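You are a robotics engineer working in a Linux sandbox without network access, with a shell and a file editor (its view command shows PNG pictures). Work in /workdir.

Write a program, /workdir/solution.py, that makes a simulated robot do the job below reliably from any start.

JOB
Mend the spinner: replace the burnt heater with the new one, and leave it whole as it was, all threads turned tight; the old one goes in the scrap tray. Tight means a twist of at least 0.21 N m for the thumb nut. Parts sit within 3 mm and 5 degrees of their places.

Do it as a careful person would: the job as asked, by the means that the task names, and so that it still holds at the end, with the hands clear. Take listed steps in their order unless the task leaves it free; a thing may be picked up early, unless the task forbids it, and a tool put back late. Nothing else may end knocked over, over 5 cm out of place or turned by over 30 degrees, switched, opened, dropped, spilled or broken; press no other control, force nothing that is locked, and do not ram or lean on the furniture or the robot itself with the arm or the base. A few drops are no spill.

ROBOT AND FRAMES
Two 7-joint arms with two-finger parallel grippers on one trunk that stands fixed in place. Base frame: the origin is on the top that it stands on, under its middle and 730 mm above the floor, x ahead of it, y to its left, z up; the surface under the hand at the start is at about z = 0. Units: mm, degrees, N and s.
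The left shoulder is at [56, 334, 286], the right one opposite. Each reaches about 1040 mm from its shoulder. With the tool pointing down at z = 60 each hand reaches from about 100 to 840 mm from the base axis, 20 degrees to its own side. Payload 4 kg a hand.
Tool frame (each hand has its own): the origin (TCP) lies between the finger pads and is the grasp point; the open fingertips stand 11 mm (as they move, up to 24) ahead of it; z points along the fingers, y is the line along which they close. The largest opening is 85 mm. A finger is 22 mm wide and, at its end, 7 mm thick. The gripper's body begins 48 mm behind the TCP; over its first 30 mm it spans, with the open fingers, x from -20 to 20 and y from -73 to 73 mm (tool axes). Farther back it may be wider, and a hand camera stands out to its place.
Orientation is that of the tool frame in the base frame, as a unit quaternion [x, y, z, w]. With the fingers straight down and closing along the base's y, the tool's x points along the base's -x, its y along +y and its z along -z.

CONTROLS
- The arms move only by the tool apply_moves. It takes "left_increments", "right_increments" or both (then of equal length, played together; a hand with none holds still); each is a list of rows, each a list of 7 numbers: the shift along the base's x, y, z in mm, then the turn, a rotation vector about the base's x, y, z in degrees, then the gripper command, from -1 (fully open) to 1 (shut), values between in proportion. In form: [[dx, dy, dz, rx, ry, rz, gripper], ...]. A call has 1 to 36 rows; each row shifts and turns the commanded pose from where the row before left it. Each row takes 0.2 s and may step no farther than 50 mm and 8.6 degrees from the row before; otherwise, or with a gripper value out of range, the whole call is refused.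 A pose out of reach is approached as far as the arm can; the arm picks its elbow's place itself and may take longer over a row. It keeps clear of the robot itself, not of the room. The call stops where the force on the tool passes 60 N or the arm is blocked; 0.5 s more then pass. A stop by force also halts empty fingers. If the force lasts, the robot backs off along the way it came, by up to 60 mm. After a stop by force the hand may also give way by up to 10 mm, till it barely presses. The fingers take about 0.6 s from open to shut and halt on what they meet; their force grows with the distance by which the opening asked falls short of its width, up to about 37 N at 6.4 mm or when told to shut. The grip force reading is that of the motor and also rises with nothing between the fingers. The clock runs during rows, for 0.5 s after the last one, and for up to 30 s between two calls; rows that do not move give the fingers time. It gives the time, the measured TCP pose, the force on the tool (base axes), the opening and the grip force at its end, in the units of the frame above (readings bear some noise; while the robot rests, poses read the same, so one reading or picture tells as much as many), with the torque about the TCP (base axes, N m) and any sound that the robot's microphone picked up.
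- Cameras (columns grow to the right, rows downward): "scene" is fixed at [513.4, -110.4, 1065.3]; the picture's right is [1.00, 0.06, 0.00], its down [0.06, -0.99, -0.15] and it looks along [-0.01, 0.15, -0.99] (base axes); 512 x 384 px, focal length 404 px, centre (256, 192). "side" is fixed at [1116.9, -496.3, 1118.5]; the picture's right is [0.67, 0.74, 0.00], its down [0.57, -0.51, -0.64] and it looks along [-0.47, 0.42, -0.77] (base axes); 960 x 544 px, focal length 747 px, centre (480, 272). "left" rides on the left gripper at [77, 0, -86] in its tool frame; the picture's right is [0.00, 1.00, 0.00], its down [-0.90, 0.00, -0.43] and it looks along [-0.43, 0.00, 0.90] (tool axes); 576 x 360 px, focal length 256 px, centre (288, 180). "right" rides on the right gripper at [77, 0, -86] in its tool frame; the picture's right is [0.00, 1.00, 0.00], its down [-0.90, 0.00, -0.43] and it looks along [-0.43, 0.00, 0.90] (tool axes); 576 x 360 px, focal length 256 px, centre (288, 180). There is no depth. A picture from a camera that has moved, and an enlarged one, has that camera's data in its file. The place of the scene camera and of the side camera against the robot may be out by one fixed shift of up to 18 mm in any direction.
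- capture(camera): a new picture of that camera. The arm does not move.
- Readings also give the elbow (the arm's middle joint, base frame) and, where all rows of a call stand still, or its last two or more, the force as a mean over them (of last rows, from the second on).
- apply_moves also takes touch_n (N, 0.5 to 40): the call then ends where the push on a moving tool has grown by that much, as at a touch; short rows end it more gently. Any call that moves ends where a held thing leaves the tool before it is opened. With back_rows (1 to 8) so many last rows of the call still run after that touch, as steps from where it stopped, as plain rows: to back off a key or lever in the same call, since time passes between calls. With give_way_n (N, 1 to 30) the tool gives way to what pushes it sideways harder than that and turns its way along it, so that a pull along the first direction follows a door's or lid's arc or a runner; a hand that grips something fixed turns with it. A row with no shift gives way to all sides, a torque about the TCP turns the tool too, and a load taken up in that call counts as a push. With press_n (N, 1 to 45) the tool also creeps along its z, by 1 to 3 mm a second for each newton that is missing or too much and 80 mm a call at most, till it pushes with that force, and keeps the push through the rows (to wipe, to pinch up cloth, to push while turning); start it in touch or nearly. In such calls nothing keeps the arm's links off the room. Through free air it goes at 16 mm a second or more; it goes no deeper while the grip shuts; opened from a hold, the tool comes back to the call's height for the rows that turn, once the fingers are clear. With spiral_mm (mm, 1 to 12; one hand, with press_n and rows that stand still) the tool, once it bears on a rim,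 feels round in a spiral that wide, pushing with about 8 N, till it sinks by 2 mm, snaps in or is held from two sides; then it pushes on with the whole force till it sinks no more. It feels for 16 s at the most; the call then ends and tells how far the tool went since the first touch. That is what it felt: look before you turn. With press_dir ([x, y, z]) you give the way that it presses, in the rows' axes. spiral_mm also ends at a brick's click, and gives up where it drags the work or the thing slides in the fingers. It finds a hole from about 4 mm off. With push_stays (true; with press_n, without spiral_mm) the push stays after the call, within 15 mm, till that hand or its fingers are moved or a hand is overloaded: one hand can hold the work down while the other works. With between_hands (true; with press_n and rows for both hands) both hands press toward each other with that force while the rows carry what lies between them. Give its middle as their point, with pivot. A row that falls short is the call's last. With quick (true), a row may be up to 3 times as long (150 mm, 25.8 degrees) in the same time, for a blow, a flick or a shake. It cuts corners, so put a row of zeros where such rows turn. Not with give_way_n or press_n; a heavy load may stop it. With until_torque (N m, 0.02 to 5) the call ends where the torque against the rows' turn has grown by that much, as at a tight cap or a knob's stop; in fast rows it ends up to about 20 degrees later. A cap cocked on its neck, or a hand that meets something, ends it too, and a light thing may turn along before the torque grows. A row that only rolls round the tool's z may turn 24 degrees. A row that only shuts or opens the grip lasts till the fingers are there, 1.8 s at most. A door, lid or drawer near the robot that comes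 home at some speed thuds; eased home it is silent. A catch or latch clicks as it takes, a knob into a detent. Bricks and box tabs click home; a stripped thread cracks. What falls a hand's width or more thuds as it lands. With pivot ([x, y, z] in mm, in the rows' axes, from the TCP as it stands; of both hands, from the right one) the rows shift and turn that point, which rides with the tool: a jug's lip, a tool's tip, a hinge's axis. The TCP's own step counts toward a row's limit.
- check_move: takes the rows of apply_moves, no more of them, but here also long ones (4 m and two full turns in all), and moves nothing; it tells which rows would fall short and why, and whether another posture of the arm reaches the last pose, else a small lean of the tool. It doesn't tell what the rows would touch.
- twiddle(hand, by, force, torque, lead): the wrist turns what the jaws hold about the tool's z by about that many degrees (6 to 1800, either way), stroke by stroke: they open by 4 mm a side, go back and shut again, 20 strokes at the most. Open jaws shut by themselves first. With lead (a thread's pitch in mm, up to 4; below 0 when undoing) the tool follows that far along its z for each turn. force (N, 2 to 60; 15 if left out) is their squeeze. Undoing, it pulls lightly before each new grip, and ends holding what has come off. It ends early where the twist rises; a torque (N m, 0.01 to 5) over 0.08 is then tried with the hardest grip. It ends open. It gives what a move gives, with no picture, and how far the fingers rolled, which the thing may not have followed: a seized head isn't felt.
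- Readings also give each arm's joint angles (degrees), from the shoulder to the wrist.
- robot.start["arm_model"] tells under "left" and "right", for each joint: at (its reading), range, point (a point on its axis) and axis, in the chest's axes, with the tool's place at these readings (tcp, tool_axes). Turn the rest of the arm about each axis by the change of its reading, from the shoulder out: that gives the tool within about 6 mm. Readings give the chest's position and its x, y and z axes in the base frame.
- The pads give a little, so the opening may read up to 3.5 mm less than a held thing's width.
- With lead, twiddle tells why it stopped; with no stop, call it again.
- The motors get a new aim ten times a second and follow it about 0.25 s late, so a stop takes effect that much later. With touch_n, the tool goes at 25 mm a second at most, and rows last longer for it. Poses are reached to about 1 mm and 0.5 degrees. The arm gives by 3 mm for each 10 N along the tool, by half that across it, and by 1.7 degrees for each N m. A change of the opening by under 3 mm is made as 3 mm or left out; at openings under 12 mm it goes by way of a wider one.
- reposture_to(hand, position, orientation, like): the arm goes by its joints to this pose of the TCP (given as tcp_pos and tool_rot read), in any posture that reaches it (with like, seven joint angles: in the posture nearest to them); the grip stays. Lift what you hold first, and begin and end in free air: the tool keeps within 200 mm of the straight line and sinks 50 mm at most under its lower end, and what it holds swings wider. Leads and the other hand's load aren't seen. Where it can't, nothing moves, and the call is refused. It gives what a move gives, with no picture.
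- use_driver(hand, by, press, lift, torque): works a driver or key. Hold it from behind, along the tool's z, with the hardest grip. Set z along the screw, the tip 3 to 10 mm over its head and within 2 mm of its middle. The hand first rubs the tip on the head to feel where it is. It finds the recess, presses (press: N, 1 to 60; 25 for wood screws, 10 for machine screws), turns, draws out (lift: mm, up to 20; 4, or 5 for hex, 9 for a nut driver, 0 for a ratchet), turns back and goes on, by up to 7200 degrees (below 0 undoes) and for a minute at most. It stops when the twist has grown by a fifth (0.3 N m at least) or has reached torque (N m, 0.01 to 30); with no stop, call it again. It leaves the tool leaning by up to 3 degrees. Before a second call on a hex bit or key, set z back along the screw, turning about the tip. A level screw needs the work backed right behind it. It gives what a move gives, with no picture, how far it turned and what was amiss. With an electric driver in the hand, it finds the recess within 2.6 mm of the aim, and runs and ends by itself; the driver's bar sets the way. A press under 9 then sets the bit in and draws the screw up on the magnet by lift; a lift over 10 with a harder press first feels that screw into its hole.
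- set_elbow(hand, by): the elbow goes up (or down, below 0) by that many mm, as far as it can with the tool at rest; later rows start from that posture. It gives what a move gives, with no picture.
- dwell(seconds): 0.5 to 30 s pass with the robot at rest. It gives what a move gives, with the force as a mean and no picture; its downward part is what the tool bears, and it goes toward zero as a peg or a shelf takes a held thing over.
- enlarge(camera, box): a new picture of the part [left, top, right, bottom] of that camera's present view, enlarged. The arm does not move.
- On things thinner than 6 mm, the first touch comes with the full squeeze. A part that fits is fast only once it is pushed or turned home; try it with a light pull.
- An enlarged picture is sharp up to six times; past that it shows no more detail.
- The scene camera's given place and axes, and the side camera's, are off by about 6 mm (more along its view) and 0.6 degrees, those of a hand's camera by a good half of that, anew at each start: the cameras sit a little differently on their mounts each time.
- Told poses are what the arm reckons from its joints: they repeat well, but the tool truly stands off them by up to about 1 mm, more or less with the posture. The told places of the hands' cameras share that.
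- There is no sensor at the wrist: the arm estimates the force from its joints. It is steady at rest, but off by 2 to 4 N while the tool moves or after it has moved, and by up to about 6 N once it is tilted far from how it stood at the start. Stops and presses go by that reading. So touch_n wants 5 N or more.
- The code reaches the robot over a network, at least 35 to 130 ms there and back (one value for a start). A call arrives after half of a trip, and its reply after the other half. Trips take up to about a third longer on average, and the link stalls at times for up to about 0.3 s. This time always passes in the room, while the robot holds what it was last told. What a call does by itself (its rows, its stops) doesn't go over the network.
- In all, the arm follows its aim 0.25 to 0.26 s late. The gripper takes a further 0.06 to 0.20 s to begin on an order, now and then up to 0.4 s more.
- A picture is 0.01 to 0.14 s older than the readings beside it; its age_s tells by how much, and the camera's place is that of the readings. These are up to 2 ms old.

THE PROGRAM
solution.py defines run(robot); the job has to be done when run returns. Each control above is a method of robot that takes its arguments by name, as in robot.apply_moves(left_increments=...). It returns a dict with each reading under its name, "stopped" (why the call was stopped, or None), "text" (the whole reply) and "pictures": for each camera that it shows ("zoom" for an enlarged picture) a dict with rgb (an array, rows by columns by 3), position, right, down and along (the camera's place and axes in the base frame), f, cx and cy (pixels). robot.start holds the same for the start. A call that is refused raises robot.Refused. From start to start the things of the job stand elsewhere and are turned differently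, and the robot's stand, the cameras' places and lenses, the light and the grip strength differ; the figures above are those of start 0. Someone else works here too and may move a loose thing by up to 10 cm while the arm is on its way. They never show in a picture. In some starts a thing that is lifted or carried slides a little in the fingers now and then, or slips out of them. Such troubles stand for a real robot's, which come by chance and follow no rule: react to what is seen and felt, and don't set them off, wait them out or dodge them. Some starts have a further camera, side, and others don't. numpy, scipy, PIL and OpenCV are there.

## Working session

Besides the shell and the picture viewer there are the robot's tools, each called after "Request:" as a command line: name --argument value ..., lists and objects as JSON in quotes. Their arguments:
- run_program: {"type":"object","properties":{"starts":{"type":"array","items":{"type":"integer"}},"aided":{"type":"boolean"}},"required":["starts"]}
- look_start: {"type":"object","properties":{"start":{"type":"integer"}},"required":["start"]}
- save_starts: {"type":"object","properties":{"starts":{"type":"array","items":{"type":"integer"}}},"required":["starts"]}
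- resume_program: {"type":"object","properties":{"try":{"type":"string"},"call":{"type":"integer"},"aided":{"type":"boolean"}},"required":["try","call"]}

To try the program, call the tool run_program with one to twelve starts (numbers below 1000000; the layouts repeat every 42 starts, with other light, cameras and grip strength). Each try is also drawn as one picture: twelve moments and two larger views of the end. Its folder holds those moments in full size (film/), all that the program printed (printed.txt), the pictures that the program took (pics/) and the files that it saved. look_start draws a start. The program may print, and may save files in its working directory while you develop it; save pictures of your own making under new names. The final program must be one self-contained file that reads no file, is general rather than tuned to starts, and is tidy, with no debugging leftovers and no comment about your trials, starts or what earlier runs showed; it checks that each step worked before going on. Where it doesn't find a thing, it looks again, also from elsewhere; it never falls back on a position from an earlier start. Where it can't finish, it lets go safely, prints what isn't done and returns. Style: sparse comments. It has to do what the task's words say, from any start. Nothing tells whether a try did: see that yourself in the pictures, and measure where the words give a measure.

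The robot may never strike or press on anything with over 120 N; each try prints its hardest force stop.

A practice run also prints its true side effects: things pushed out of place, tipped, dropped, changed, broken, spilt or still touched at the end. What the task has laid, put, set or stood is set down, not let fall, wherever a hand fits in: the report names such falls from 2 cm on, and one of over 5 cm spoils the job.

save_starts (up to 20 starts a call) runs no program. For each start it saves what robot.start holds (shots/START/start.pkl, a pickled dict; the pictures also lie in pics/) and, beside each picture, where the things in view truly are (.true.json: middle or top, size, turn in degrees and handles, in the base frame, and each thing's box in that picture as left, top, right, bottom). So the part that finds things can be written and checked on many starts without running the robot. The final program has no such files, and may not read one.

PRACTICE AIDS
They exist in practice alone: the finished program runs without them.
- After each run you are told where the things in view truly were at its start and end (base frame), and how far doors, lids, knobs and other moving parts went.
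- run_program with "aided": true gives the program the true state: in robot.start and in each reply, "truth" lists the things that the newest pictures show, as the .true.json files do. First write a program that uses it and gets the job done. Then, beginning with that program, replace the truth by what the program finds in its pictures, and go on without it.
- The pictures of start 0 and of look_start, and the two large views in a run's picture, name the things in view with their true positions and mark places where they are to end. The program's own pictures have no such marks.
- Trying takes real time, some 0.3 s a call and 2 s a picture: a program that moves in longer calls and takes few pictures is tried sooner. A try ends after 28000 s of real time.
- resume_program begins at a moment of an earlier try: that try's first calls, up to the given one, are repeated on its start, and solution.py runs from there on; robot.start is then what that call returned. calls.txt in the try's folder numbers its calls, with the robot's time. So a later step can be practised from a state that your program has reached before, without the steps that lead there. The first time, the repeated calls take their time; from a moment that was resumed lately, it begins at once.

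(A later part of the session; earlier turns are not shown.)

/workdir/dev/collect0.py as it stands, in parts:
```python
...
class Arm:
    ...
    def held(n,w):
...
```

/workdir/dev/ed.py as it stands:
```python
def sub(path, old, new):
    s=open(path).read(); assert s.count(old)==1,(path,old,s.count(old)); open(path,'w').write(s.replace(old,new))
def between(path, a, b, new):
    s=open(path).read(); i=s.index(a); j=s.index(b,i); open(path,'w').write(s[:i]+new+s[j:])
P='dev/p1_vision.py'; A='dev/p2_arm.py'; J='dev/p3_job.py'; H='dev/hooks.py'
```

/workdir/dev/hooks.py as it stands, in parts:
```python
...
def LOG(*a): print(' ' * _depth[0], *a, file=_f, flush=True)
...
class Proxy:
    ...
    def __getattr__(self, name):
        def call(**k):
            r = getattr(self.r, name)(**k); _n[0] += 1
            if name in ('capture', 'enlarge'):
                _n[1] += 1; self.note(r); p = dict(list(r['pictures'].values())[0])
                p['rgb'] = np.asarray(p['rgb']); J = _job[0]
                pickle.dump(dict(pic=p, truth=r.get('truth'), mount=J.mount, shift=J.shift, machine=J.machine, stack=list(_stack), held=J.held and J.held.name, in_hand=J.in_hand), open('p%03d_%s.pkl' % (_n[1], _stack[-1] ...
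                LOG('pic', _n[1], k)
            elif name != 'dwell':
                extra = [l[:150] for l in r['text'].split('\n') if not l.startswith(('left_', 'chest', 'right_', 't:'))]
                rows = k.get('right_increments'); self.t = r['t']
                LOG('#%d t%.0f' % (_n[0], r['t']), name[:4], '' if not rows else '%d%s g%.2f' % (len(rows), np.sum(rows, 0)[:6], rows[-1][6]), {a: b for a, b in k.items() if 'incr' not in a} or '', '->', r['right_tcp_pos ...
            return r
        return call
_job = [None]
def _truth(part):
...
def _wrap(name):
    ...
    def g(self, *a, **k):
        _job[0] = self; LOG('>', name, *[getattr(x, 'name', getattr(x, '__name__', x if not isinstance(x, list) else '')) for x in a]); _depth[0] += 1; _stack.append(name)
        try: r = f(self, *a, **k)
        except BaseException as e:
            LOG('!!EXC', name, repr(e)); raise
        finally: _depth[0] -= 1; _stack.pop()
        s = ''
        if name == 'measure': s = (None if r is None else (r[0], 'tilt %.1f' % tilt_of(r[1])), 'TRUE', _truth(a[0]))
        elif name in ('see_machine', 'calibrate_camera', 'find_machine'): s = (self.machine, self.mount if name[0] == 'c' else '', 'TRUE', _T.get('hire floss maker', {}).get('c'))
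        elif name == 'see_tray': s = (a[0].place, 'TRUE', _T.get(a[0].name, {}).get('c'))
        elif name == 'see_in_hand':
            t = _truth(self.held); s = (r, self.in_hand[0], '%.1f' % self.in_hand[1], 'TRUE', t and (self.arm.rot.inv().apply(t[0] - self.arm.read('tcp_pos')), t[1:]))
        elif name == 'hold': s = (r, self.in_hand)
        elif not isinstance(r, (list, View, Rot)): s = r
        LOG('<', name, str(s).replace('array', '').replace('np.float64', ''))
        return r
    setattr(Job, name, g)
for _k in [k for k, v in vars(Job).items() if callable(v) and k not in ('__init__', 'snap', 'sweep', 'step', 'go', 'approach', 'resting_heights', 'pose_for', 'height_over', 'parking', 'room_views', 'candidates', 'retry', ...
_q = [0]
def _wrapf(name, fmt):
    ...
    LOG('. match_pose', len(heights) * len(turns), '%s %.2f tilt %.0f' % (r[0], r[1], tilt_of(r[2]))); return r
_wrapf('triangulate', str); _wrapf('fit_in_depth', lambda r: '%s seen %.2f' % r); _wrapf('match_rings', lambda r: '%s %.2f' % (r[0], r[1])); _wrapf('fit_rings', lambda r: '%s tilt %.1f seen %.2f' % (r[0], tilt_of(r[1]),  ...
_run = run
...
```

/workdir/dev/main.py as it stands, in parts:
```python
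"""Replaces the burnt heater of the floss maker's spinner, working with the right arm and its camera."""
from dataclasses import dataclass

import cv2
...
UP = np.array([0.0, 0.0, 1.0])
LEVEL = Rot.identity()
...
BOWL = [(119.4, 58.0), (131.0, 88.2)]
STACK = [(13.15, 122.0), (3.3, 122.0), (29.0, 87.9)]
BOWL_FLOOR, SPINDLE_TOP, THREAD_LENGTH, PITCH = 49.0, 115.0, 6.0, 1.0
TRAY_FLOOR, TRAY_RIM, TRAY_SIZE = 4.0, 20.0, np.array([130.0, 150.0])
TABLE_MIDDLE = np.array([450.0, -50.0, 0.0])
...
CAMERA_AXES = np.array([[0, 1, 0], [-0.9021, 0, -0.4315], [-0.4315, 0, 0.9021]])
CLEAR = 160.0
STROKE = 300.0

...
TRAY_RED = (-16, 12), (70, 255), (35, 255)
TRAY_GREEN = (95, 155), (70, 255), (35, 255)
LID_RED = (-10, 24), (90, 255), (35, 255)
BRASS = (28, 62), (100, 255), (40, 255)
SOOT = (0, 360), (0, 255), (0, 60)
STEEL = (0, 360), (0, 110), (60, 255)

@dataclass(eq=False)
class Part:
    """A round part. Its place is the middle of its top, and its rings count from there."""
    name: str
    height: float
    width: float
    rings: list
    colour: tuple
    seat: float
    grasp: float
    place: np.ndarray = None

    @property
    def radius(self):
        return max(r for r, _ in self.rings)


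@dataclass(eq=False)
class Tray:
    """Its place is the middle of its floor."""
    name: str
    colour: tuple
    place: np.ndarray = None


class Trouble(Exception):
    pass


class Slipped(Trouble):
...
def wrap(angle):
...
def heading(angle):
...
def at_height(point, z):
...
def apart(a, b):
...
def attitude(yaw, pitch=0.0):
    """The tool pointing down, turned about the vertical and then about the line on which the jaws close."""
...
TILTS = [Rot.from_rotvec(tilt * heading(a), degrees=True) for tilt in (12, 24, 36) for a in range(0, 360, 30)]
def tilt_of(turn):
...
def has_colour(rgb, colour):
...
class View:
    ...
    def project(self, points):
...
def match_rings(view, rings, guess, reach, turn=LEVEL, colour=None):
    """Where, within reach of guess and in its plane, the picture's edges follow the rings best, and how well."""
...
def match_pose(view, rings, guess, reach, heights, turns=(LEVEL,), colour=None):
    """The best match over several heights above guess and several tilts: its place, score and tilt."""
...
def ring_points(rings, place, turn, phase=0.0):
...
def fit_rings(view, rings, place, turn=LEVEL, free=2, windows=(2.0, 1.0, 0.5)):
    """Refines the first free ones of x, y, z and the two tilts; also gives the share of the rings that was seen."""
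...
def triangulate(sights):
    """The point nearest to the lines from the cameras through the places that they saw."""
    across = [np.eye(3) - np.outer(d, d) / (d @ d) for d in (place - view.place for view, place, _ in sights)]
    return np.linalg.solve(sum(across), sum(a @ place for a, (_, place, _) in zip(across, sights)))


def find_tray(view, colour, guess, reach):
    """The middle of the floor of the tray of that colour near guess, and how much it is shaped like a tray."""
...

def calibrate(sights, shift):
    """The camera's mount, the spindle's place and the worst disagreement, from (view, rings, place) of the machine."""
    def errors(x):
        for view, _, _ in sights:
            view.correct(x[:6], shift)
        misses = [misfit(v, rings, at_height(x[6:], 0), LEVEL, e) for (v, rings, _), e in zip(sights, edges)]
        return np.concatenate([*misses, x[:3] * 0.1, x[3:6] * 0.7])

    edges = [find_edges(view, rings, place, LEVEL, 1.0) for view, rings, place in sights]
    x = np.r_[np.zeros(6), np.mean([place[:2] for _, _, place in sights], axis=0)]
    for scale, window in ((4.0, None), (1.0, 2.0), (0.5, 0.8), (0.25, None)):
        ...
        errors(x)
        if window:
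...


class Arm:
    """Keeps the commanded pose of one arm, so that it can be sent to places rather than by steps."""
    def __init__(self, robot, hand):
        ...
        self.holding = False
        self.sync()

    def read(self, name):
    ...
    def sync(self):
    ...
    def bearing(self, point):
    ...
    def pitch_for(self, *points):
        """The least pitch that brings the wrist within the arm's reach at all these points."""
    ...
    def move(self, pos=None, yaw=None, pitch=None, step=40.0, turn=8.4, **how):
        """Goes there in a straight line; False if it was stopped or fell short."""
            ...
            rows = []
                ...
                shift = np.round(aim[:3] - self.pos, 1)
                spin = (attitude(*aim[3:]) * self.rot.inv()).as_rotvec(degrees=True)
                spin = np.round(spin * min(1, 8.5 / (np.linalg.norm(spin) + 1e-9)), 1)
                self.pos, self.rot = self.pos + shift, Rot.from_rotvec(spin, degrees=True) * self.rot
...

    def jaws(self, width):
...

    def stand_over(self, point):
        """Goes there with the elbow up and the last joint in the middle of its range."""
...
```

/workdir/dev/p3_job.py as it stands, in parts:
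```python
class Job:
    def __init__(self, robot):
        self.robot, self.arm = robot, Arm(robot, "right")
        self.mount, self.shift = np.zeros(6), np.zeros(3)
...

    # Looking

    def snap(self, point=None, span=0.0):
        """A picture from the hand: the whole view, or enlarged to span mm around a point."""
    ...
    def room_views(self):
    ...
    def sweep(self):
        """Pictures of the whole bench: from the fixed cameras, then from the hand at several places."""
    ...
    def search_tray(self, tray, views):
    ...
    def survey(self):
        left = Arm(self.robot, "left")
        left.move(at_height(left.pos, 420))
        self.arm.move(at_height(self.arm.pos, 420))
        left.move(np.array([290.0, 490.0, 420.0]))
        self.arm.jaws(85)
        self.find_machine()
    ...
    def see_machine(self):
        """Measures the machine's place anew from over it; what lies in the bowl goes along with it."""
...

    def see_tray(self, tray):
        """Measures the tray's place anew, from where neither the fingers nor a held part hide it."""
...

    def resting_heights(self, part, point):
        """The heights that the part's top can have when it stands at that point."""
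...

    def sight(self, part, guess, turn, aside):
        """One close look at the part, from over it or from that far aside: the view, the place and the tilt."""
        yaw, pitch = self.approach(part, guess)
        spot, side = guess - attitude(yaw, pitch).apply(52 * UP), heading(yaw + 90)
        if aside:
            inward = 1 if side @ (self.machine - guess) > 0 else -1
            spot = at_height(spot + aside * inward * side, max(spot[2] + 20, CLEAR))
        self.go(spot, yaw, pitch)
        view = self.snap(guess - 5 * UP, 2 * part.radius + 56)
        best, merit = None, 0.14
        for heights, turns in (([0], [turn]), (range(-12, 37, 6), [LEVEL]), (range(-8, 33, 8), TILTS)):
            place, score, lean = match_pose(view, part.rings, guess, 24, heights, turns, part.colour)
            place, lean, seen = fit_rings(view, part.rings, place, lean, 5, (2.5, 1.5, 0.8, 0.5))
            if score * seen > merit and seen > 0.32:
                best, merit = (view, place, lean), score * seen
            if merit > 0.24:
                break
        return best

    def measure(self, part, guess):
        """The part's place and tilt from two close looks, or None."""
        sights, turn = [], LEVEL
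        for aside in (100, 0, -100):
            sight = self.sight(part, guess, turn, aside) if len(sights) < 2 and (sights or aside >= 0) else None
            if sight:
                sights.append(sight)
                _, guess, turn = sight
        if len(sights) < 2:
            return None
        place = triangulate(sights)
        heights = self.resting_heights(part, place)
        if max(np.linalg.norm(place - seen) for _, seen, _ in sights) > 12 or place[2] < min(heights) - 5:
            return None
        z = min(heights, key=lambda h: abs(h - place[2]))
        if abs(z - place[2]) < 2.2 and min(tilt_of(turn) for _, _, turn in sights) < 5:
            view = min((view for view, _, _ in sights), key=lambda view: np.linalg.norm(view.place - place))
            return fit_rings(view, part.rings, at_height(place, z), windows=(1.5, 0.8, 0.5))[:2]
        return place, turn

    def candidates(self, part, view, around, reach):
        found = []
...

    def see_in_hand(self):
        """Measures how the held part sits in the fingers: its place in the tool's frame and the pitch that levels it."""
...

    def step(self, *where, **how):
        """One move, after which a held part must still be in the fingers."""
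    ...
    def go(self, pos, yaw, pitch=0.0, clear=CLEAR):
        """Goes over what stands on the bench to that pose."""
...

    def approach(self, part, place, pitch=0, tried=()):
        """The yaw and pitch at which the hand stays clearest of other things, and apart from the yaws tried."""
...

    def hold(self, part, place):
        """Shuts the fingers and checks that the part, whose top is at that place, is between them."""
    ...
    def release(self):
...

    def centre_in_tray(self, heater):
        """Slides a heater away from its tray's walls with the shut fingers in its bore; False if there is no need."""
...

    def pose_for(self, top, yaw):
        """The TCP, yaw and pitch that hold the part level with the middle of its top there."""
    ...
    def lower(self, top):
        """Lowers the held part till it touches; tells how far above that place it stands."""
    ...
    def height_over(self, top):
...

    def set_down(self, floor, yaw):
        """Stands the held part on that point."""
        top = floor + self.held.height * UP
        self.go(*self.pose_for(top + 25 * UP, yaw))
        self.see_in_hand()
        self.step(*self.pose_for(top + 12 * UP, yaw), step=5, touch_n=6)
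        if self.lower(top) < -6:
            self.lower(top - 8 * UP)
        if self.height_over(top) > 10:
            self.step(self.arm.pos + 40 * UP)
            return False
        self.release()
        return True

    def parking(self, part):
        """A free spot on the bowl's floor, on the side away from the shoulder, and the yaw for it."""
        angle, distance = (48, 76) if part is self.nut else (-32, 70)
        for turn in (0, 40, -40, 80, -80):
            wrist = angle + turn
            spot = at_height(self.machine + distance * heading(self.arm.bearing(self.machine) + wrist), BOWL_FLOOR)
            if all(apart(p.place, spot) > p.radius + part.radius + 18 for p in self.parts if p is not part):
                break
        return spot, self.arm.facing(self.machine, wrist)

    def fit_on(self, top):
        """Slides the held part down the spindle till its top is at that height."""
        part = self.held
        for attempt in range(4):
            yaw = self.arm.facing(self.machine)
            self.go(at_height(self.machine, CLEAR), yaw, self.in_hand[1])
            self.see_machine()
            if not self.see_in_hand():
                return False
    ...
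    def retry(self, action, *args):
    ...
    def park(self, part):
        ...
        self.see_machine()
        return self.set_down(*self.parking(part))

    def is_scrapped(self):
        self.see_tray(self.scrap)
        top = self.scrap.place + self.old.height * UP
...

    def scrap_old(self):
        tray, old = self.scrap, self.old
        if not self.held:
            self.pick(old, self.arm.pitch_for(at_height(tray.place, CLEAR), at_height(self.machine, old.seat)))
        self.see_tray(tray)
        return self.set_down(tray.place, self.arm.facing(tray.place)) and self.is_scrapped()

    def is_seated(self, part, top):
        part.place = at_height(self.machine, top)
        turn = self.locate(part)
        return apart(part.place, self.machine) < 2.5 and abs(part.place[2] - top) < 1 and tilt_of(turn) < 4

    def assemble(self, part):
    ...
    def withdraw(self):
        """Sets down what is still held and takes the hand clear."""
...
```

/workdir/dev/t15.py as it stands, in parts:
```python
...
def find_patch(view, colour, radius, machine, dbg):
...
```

View /workdir/dev/m.png

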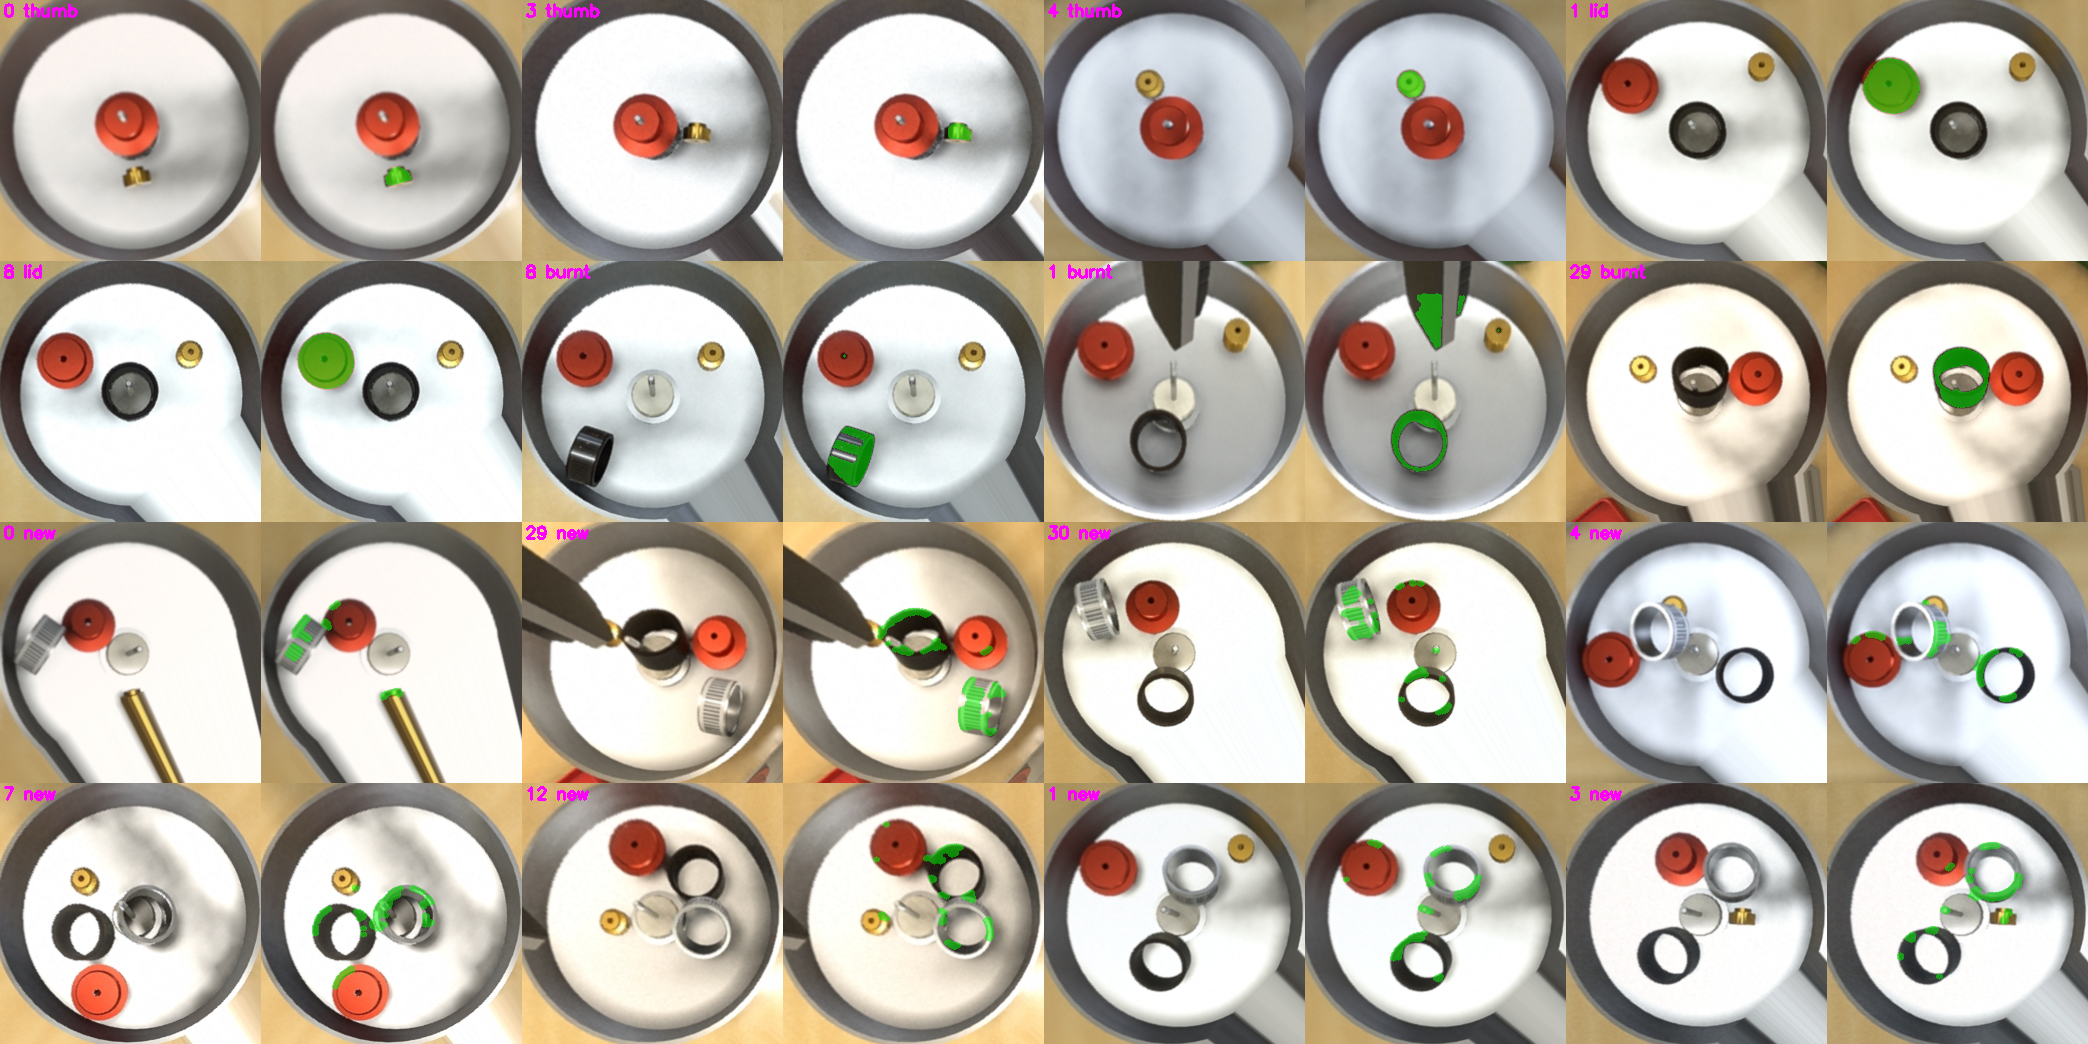

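```bash
cd /workdir && rm -rf dev_bak3 && cp -r dev dev_bak3 && python3 - <<'EOF'
exec(open('dev/ed.py').read())
import re
sub(P,'''CLEAR = 160.0
''','''MEETING = np.array([380.0, 0.0, 380.0])
CLEAR = 160.0
''')
sub(P,'''BOWL_FLOOR, SPINDLE_TOP, THREAD_LENGTH, PITCH = 49.0, 115.0, 6.0, 1.0''','''BOWL_FLOOR, PEDESTAL_RADIUS, SPINDLE_TOP, THREAD_LENGTH, PITCH = 49.0, 32.0, 115.0, 6.0, 1.0''')
between(P,'''@dataclass(eq=False)
class Part''','''@dataclass(eq=False)
class Tray''','''@dataclass(eq=False)
class Face:
    """The upper end of a standing part: its rings, the width that is gripped and the TCP's height over it."""
    rings: list
    width: float
    grasp: float


@dataclass(eq=False)
class Part:
    """A round part, with its top and, if that looks different, its underside. Its place is the upper face's middle."""
    name: str
    radius: float
    height: float
    seat: float
    colour: tuple
    faces: list
    place: np.ndarray = None
    upside_down: bool = False

    @property
    def face(self):
        return self.faces[self.upside_down]


''')
sub(P,'''def calibrate(sights, shift):''','''def find_patch(view, part, machine):
    """The part as a patch in the bowl: its middle and, if it stands on edge, the way of its axis. None if absent."""
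    def disc(size):
        return cv2.getStructuringElement(cv2.MORPH_ELLIPSE, (size, size))

    n, middle = 125, at_height(machine, BOWL_FLOOR + part.radius)
    floor = np.zeros(view.rgb.shape[:2], np.uint8)
    cv2.fillConvexPoly(floor, view.project(ring_points([(116, BOWL[0][1])], machine, LEVEL)).astype(np.int32), 1)
    plan = view.plan(view.rgb, middle, n, 1.0)[0]
    mask = has_colour(plan, part.colour) * view.plan(floor, middle, n, 1.0)[0]
    if part.colour is STEEL:
        # The bowl is of steel as well, but has no edges beside the pedestal's.
        grey = cv2.cvtColor(plan, cv2.COLOR_RGB2GRAY)
        mask = cv2.erode(mask, disc(5)) * (cv2.morphologyEx(grey, cv2.MORPH_GRADIENT, disc(3)) > 0.1 * grey)
        cv2.circle(mask, (n, n), int(PEDESTAL_RADIUS), 0, -1)
    mask = cv2.morphologyEx(cv2.morphologyEx(mask, cv2.MORPH_CLOSE, disc(5)), cv2.MORPH_OPEN, disc(3))
    for outline in sorted(cv2.findContours(mask, cv2.RETR_EXTERNAL, cv2.CHAIN_APPROX_SIMPLE)[0], key=cv2.contourArea)[::-1]:
        corners = cv2.boxPoints(cv2.minAreaRect(outline))[:, ::-1] - n
        short, long = sorted(np.diff(corners[:3], axis=0), key=np.linalg.norm)
        breadth, length = np.linalg.norm([short, long], axis=1)
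        if 1.4 < length / part.radius < 2.7 and breadth > 0.6 * part.height:
            axis = at_height(short / breadth, 0) if breadth < 0.78 * length else None
            return middle + at_height(corners.mean(0), 0), axis
    return None


def calibrate(sights, shift):''')

# Arm
sub(A,'''                spin = (attitude(*aim[3:]) * self.rot.inv()).as_rotvec(degrees=True)
''','''                spin = (attitude(*aim[3:]) * self.rot.inv()).as_rotvec(degrees=True) * (yaw is not None)
''')
between(A,'    def stand_over','        self.sync()\n' if False else '\x00','') if False else None
s=open(A).read(); i=s.index('    def stand_over')
s=s[:i]+'''    def reposture(self, pos, rot, like):
        self.reading = self.robot.reposture_to(
            hand=self.hand, position=pos.tolist(), orientation=rot.as_quat().tolist(), like=[float(a) for a in like])
        self.sync()

    def stand_over(self, point):
        """Goes there with the elbow up and the last joint in the middle of its range."""
        self.reposture(point, attitude(self.facing(point)), [self.bearing(point), 30, 0, 70, 0, 80, 0])

    def stand_aside(self):
        self.stand_over(np.array([290.0, 1.4 * self.shoulder[1], 420.0]))
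'''
open(A,'w').write(s)

# Job
between(J,'        self.robot, self.arm =','    # Looking','''        self.robot, self.arm, self.left = robot, Arm(robot, "right"), Arm(robot, "left")
        self.mount, self.shift = np.zeros(6), np.zeros(3)
        self.machine = self.held = self.as_taken = self.in_hand = None
        self.threaded = True
        self.scrap, self.spares = Tray("scrap tray", TRAY_RED), Tray("spares tray", TRAY_GREEN)
        self.nut = Part("thumb nut", 13.8, 17.0, 122.0, BRASS, [
            Face([(13.15, 0.0), (3.3, 0.0)], 27.5, 9.0), Face([(9.07, 0.0), (3.2, 0.0), (13.8, -5.1)], 27.5, 9.0)])
        self.lid = Part("lid", 29.0, 26.0, 105.0, LID_RED, [
            Face([(16.0, 0.0), (3.57, 0.0), (29.0, -17.0)], 34.0, 9.0),
            Face([(22.4, 0.0), (3.5, 0.0), (28.9, -4.5)], 57.0, 1.0)])
        heater = [Face([(28.0, -0.5), (24.3, 0.0), (23.5, -1.0), (23.5, -25.2)], 55.5, 0.0)]
        self.old = Part("burnt heater", 28.0, 26.0, 84.0, SOOT, heater)
        self.new = Part("new heater", 28.0, 26.0, 84.0, STEEL, heater)
        self.parts = [self.nut, self.lid, self.old, self.new]

''')
sub(J,'''        left = Arm(self.robot, "left")
        left.move(at_height(left.pos, 420))
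        self.arm.move(at_height(self.arm.pos, 420))
        left.move(np.array([290.0, 490.0, 420.0]))
''','''        self.left.move(at_height(self.left.pos, 420))
        self.arm.move(at_height(self.arm.pos, 420))
        self.left.move(np.array([290.0, 490.0, 420.0]))
''')
between(J,'    def see_tray','    def resting_heights','''    def overlook(self, point, distance):
        """Goes where neither the fingers nor a held part hide what lies around that point."""
        yaw = self.arm.facing(point)
        pitch = self.arm.pitch_for(at_height(point, CLEAR))
        self.go(point - attitude(yaw, pitch).apply([40, 0, distance]), yaw, pitch)

    def see_tray(self, tray):
        for attempt in range(6):
            if attempt == 3:
                self.search_tray(tray, self.room_views())
            self.overlook(tray.place, 280 + 25 * (attempt % 3))
            place, score = find_tray(self.snap(), tray.colour, tray.place, 230)
            if score > 0.25:
                tray.place = place
            if score > 0.78 - 0.03 * attempt:
                return
        raise Trouble(f"the {tray.name} was lost from view")

''')
between(J,'    def sight','    def see_in_hand','''    def sight(self, part, guess, turn, aside):
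        """One close look at the part, from over it or from that far aside; None if it is not there."""
        yaw, pitch = self.approach(part, guess, turn)
        spot, side = guess - attitude(yaw, pitch).apply(52 * UP), heading(yaw + 90)
        if aside:
            inward = 1 if side @ (self.machine - guess) > 0 else -1
            spot = at_height(spot + aside * inward * side, max(spot[2] + 20, CLEAR))
        self.go(spot, yaw, pitch)
        view = self.snap(guess - 5 * UP, 2 * part.radius + 56)
        best, merit = None, 0.14
        for heights, turns, enough in (([0], [turn], 0.35), (range(-12, 37, 6), [LEVEL], 0.26), (range(-8, 33, 8), TILTS, 0)):
            for face in part.faces:
                place, score, lean = match_pose(view, face.rings, guess, 24, heights, turns, part.colour)
                place, lean, seen = fit_rings(view, face.rings, place, lean, 5, (2.5, 1.5, 0.8, 0.5))
                if score * seen > merit and seen > 0.32:
                    best, merit = Sight(view, face, place, lean), score * seen
            if merit > enough:
                break
        return best

    def measure(self, part, guess):
        """Finds the part's place and side from two close looks, and gives its tilt; None if it is not there."""
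        sights, turn = [], LEVEL
        for aside in (100, 0, -100):
            sight = self.sight(part, guess, turn, aside) if len(sights) < 2 and (sights or aside >= 0) else None
            if sight:
                sights.append(sight)
                guess, turn = sight.place, sight.turn
        if len(sights) < 2 or sights[0].face is not sights[1].face:
            return None
        place = triangulate(sights)
        heights = self.resting_heights(part, place)
        if max(np.linalg.norm(place - sight.place) for sight in sights) > 12 or place[2] < min(heights) - 5:
            return None
        part.upside_down = sights[0].face is not part.faces[0]
        z = min(heights, key=lambda h: abs(h - place[2]))
        if abs(z - place[2]) < 2.2 and min(tilt_of(sight.turn) for sight in sights) < 5:
            view = min((sight.view for sight in sights), key=lambda view: np.linalg.norm(view.place - place))
            place, turn, _ = fit_rings(view, part.face.rings, at_height(place, z), windows=(1.5, 0.8, 0.5))
        part.place = place
        return turn

    def candidates(self, part, view, around, reach):
        found = []
        for z in {BOWL_FLOOR + part.height, TRAY_FLOOR + part.height, part.seat}:
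            for face in part.faces:
                place, score = match_rings(view, face.rings, at_height(around, z), reach, colour=part.colour)
                if score > 0.25 and min(abs(h - z) for h in self.resting_heights(part, place)) < 1:
                    found.append((score, place))
        return [place for _, place in sorted(found, key=lambda f: -f[0])[:3]]

    def search_bowl(self, part):
        """Yields where the part may lie in the bowl, after toppling it if it stands on edge."""
        self.see_machine()
        for attempt in range(5):
            floor = at_height(self.machine, BOWL_FLOOR)
            self.overlook(floor, 300)
            view = self.snap(floor, 280)
            middle, axis = find_patch(view, part, self.machine) or (None, None)
            if part.colour is STEEL:
                place, score, _ = match_pose(view, part.face.rings, floor + part.height * UP, 95, (4, 12), TILTS, STEEL)
                if score > 0.4:
                    yield place
            if axis is None:
                break
            self.topple(part, middle, axis, attempt)
        if middle is not None:
            yield at_height(middle, self.resting_heights(part, middle)[0])

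    def locate(self, part, doubtful=False):
        """Finds the part, where it was last or else in wider and wider views, and gives its tilt."""
        def guesses():
            if not doubtful:
                yield part.place
            if apart(part.place, self.machine) < 200:
                yield from self.search_bowl(part)
            if doubtful:
                yield part.place
            for z, wrist, reach in ((230, 0, 150), (330, 90, 250), (330, -90, 250)):
                spot = at_height(part.place, z)
                pitch = self.arm.pitch_for(spot)
                self.go(spot, self.arm.facing(spot, 0 if pitch else wrist), pitch)
                yield from self.candidates(part, self.snap(), part.place, reach)
            yield from self.search_bowl(part)
            for view in self.sweep():
                yield from self.candidates(part, view, TABLE_MIDDLE, 450)

        self.arm.jaws(85)
        for guess in guesses():
            turn = self.measure(part, guess)
            if turn is not None:
                return turn
        raise Trouble(f"the {part.name} was not found")

''')
sub(P,'''    across = [np.eye(3) - np.outer(d, d) / (d @ d) for d in (place - view.place for view, place, _ in sights)]
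    return np.linalg.solve(sum(across), sum(a @ place for a, (_, place, _) in zip(across, sights)))
''','''    across = [np.eye(3) - np.outer(d, d) / (d @ d) for d in (sight.place - sight.view.place for sight in sights)]
    return np.linalg.solve(sum(across), sum(a @ sight.place for a, sight in zip(across, sights)))
''')
sub(P,'from dataclasses import dataclass\n','from collections import namedtuple\nfrom dataclasses import dataclass\n')
sub(P,'''class Trouble(Exception):''','''Sight = namedtuple("Sight", "view face place turn")


class Trouble(Exception):''')
between(J,'    def approach','    def hold','''    def approach(self, part, place, turn=LEVEL, pitch=0, tried=()):
        """The yaw and pitch at which the jaws meet the part squarely and the hand stays clearest of other things."""
        grasp = place + part.face.grasp * UP
        pitch = pitch or self.arm.pitch_for(grasp, at_height(place, CLEAR))
        if abs(pitch) > 10:
            return self.arm.facing(place), pitch
        half = part.face.width / 2 + 9
        shape = np.array([[x, s * y, z] for s in (-1, 1) for x, y, z in (
            (11, half + 7, 22), (-11, half + 7, 22), (11, half + 16, -8), (-11, half + 16, -8),
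            (20, 73, -45), (-20, 73, -45), (60, 30, -65), (105, 30, -65))])
        things = [(self.machine, BOWL[0][0] - 3, BOWL[1][0], BOWL[1][1]), (self.machine, 0, 29, self.lid.seat),
                  (self.machine, 0, 3, SPINDLE_TOP), (np.zeros(3), 0, 75, 1000)]
        things += [(p.place, 0, p.radius, p.place[2]) for p in self.parts if p is not part]

        def cost(wrist):
            yaw = self.arm.facing(place, wrist)
            points = grasp + attitude(yaw, pitch).apply(shape)
            total = abs(wrist) / 30 + 1500 * (heading(yaw + 90) @ turn.apply(UP)) ** 2
            total += sum(300 for other in tried if abs(wrap(2 * (yaw - other))) < 70)
            for middle, inner, outer, top in things:
                r = np.linalg.norm(points[:, :2] - middle[:2], axis=1)
                gap = np.max([inner - r, r - outer, points[:, 2] - top], axis=0)
                total += (np.maximum(15 - gap, 0) ** 2).sum()
            return total

        return self.arm.facing(place, min(range(-135, 136, 15), key=cost)), pitch

    def room_at(self, part, point):
        """How far a point in the bowl is from its wall, the pedestal and the other parts."""
        r = apart(point, self.machine)
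        others = [apart(p.place, point) - p.radius for p in self.parts if p is not part]
        return min(BOWL[0][0] - r, r - PEDESTAL_RADIUS, *others)

''')
between(J,'    def centre_in_tray','    def pose_for','''    def push(self, tip, way, distance, yaw, pitch):
        """Brings the shut fingertips down to that point and moves them sideways."""
        start = tip - attitude(yaw, pitch).apply(24 * UP)
        self.arm.jaws(0)
        self.go(start + 35 * UP, yaw, pitch)
        self.step(start, step=5, touch_n=8)
        self.step(self.arm.pos + 2 * UP + distance * way, step=5, touch_n=10)
        self.step(self.arm.pos - 6 * way)
        self.step(self.arm.pos + 50 * UP)
        self.arm.jaws(85)

    def centre_in_tray(self, heater):
        """Slides a heater by its bore away from its tray's walls; False if there is no need."""
        tray = min((self.scrap, self.spares), key=lambda tray: apart(tray.place, heater.place))
        if apart(heater.place, tray.place) < 14 or apart(heater.place, self.machine) < BOWL[0][0]:
            return False
        self.see_tray(tray)
        distance = apart(heater.place, tray.place)
        if not 14 < distance < 50:
            return False
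        middle = at_height(tray.place, heater.place[2])
        yaw, pitch = self.approach(heater, middle)
        bore = heater.place + attitude(yaw, pitch).apply(13 * UP)
        self.push(bore, (middle - heater.place) / distance, distance + 12, yaw, pitch)
        heater.place = middle
        return True

    def topple(self, part, middle, axis, attempt):
        """Pushes over a part that stands on edge: first toward where there is more room, then the other way."""
        ways = sorted((axis, -axis), key=lambda way: -self.room_at(part, middle + 1.3 * part.radius * way))
        way, lead = ways[attempt % 2], part.height / 2 + 16
        z = BOWL_FLOOR + 1.6 * part.radius if apart(middle, self.machine) > PEDESTAL_RADIUS else SPINDLE_TOP + 2
        facing = self.arm.facing(middle)
        yaw = facing + wrap(2 * (np.degrees(np.arctan2(way[1], way[0])) + 90 - facing)) / 2
        self.push(at_height(middle - lead * way, z), way, lead + 0.8 * part.radius, yaw, 0)

    def take(self, part, turn, yaw, pitch):
        """Grips the part where it was found and lifts it."""
        top = part.place + (UP - turn.apply(UP)) * part.height / 2
        grasp = top + (part.face.grasp - 14) * UP - attitude(yaw, pitch).apply(14 * UP)
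        self.arm.jaws(part.face.width + 18)
        self.go(grasp + 40 * UP, yaw, pitch)
        if self.step(grasp, step=5, touch_n=8) and self.hold(part, top):
            if self.step(grasp + 45 * UP, step=5, touch_n=14):
                return True
            self.step(grasp, step=5, touch_n=6)
            self.release()
        self.step(at_height(self.arm.pos, max(self.arm.pos[2], grasp[2] + 50)))
        return False

    def turn_over(self, part):
        """Passes a part that is held upside down to the left hand, which stands it upright in the bowl."""
        right, left, top = self.arm, self.left, part.faces[0]
        self.see_in_hand()
        offset, pitch = self.in_hand
        self.step(at_height(right.pos, MEETING[2]))
        across = attitude(-90, pitch + 90)
        right.reposture(MEETING - across.apply(offset), across, right.read("joint angles"))
        self.check_grip()
        grasp = MEETING + (part.height + top.grasp) * heading(90)
        left.jaws(top.width + 16)
        left.reposture(grasp + 90 * heading(90), Rot.from_euler("x", 90, degrees=True), [-5, 30, 0, 90, -90, 90, 0])
        passed = left.move(grasp, step=5, touch_n=8) and abs(left.jaws(0) - top.width) < 3
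        empty = right if passed else left
        empty.jaws(85)
        empty.move(empty.pos - empty.rot.apply(90 * UP), step=15)
        empty.stand_aside()
        if passed:
            self.arm, self.in_hand, part.upside_down = left, (top.grasp * UP, 0), False
        try:
            self.arm.stand_over(at_height(self.machine, MEETING[2]))
            self.set_down(*self.parking(part))
        finally:
            if passed:
                self.withdraw()
                left.stand_aside()
            self.arm = right

    def pick(self, part, pitch=0):
        """Takes the part, upright and level; with that pitch if it stands in its tray or on the spindle."""
        tried, doubtful = [], False
        for _ in range(10):
            turn = self.locate(part, doubtful)
            leans, doubtful = tilt_of(turn) > 8, False
            if part in (self.old, self.new) and not leans and self.centre_in_tray(part):
                continue
            loose = 8 < apart(part.place, self.machine) < BOWL[0][0] and abs(pitch) > 10
            pose = self.approach(part, part.place, turn, 0 if loose else pitch, tried[1:])
            if not self.take(part, turn, *pose):
                tried, doubtful = tried + [pose[0]], True
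            elif leans:
                self.set_down(*self.parking(part))
            elif part.upside_down:
                self.turn_over(part)
            if self.held:
                return
        raise Trouble(f"the {part.name} could not be picked up")

''')
between(J,'    def set_down','    def fit_on','''    def set_down(self, floor, yaw):
        """Stands the held part on that point; False if something is in the way."""
        part, (offset, pitch) = self.held, self.in_hand
        top = floor + part.height * UP
        self.in_hand = offset, self.arm.pitch_for(top, at_height(top, CLEAR)) or np.clip(pitch, -10, 20)
        self.go(*self.pose_for(top + 45 * UP, yaw))
        if self.lower(top) < -6:
            self.lower(top - 8 * UP)
        if self.height_over(top) > 35:
            self.step(self.arm.pos + 40 * UP)
            self.in_hand = offset, pitch
            return False
        self.release()
        part.place = at_height(part.place, top[2])
        return True

    def parking(self, part):
        """A free spot on the bowl's floor that is easy to reach, and the yaw for it."""
        liked, distance = (48, 76) if part is self.nut else (-32, 72)

        def spot(wrist):
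            return at_height(self.machine + distance * heading(self.arm.bearing(self.machine) + wrist), BOWL_FLOOR)

        def cost(wrist):
            crowded = max(part.radius + 25 - self.room_at(part, spot(wrist)), 0)
            strained = abs(self.arm.pitch_for(spot(wrist) + part.height * UP, at_height(spot(wrist), CLEAR)))
            return abs(wrist - liked) + 30 * crowded + 20 * strained

        wrist = min(range(-152, 153, 8), key=cost)
        return spot(wrist), self.arm.facing(self.machine, wrist)

''')
between(J,'    def step','    def go','''    def check_grip(self):
        if self.held and abs(self.arm.read("gripper_width") - self.held.face.width) > 4:
            part, self.held = self.held, None
            part.place = at_height(self.arm.pos, self.resting_heights(part, self.arm.pos)[0])
            raise Slipped(f"the {part.name} slipped out of the fingers")

    def step(self, *where, **how):
        """One move, after which a held part must still be in the fingers."""
        done = self.arm.move(*where, **how)
        self.check_grip()
        return done

''')
between(J,'    def scrap_old','    def is_seated','''    def scrap_old(self):
        tray, old = self.scrap, self.old
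        self.see_tray(tray)
        if not self.held:
            self.pick(old, self.arm.pitch_for(at_height(tray.place, CLEAR), at_height(self.machine, old.seat)))
        return self.set_down(tray.place, self.arm.facing(tray.place)) and self.is_scrapped()

''')
sub(J,'''        return apart(part.place, self.machine) < 2.5 and abs(part.place[2] - top) < 1 and tilt_of(turn) < 4
''','''        upright = tilt_of(turn) < 4 and not part.upside_down
        return upright and apart(part.place, self.machine) < 2.5 and abs(part.place[2] - top) < 1
''')
sub(J,'''        self.set_down(*self.parking(part))
        return False

    def is_tight''','''        if self.set_down(*self.parking(part)) and part is self.lid and not self.is_seated(self.new, self.new.seat):
            self.retry(self.assemble, self.new)
        return False

    def is_tight''')
s=open(J).read()
s=re.sub(r'\b(part|nut|old)\.(rings|width|grasp)\b',r'\1.face.\2',s)
open(J,'w').write(s)
# hooks
sub(H,"if name == 'measure': s = (None if r is None else (r[0], 'tilt %.1f' % tilt_of(r[1])), 'TRUE', _truth(a[0]))","if name == 'measure': s = (None if r is None else (a[0].place, 'tilt %.1f' % (tilt_of(r) + 180 * a[0].upside_down)), 'TRUE', _truth(a[0]))")
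sub(H,"'grip_nut', 'sight')]","'grip_nut', 'sight', 'check_grip', 'room_at', 'search_bowl', 'overlook', 'push')]")
sub(H,"_wrapf('calibrate',","_wrapf('find_patch', str); _wrapf('calibrate',")
sub(H,"""                rows = k.get('right_increments'); self.t = r['t']""","""                rows = k.get('right_increments') or k.get('left_increments'); self.t = r['t']
                if 'left_increments' in k or k.get('hand') == 'left': r = dict(r); r0 = dict(r); name2 = 'LEFT'; r = {a.replace('left_', 'right_'): b for a, b in r.items() if not a.startswith('right_')}
                else: r0 = r; name2 = ''""")
sub(H,"r['t']), name[:4],","r['t']), name2 + name[:4],")
sub(H,"if 'incr' not in a} or ''","if 'incr' not in a and name[:4] != 'repo'} or ''")
sub(H,"extra or '')\n            return r","extra or '')\n                return r0\n            return r")
EOF
cat > dev/slips.py <<'EOF'


# ---- dev: let parts fall on purpose, to practise the recovery
_rng = [None]; _plan = {}
_go = Job.go
def _go2(self, pos, yaw, pitch=0.0, clear=CLEAR):
    if _rng[0] is None:
        _rng[0] = np.random.default_rng(int(np.asarray(self.robot.start['pictures']['scene']['rgb']).sum()) % 100000 + SALT)
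        r = _rng[0]
        for n in r.permutation(['thumb nut', 'lid', 'burnt heater', 'new heater'])[:COUNT]:
            _plan[n] = dict(phase=r.integers(2) if n in ('thumb nut', 'lid') else 0, r=r.uniform(6, 45) if n in ('thumb nut', 'lid') else r.choice([r.uniform(12, 60), r.uniform(12, 60), r.uniform(95, 125)]))
    part, arm = self.held, self.arm
    p = part and _plan.get(part.name)
    if p and arm.hand == 'right' and apart(pos, arm.pos) > 40:
        a, b = apart(arm.pos, self.machine), apart(pos, self.machine)
        if min(a, b) < p['r'] < max(a, b) and (part.name.endswith('heater') or (a > b) == p['phase']):
            del _plan[part.name]
            self.step(at_height(arm.pos, max(arm.pos[2], CLEAR)))
            f = min(np.linspace(0, 1, 200), key=lambda f: abs(apart(arm.pos + f * (pos - arm.pos), self.machine) - p['r']))
            self.step(at_height(arm.pos + f * (pos - arm.pos), CLEAR), arm.yaw + f * (yaw - arm.yaw), arm.pitch)
            LOG('!!DROP', part.name, 'r %.0f' % p['r'])
            arm.jaws(part.face.width + 7); arm.jaws(0); self.check_grip()
    return _go(self, pos, yaw, pitch, clear)
Job.go = _go2
EOF
cat > dev/build.sh <<'EOF'
cd /workdir; cat dev/p1_vision.py dev/p2_arm.py dev/p3_job.py > dev/main.py
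if [ "$1" = final ]; then cp dev/main.py solution.py
elif [ "$1" = slips ]; then (cat dev/main.py dev/hooks.py dev/slips.py; echo "SALT, COUNT = $2, $3") > solution.py
else cat dev/main.py dev/hooks.py > solution.py; fi
python3 -m py_compile solution.py && wc -l dev/main.py; python3 -m pyflakes dev/main.py 2>/dev/null
EOF
sh dev/build.sh; grep -n "\.face\.face\|held\.width\|held\.grasp" dev/main.py
```

```text
1080 dev/main.py
```

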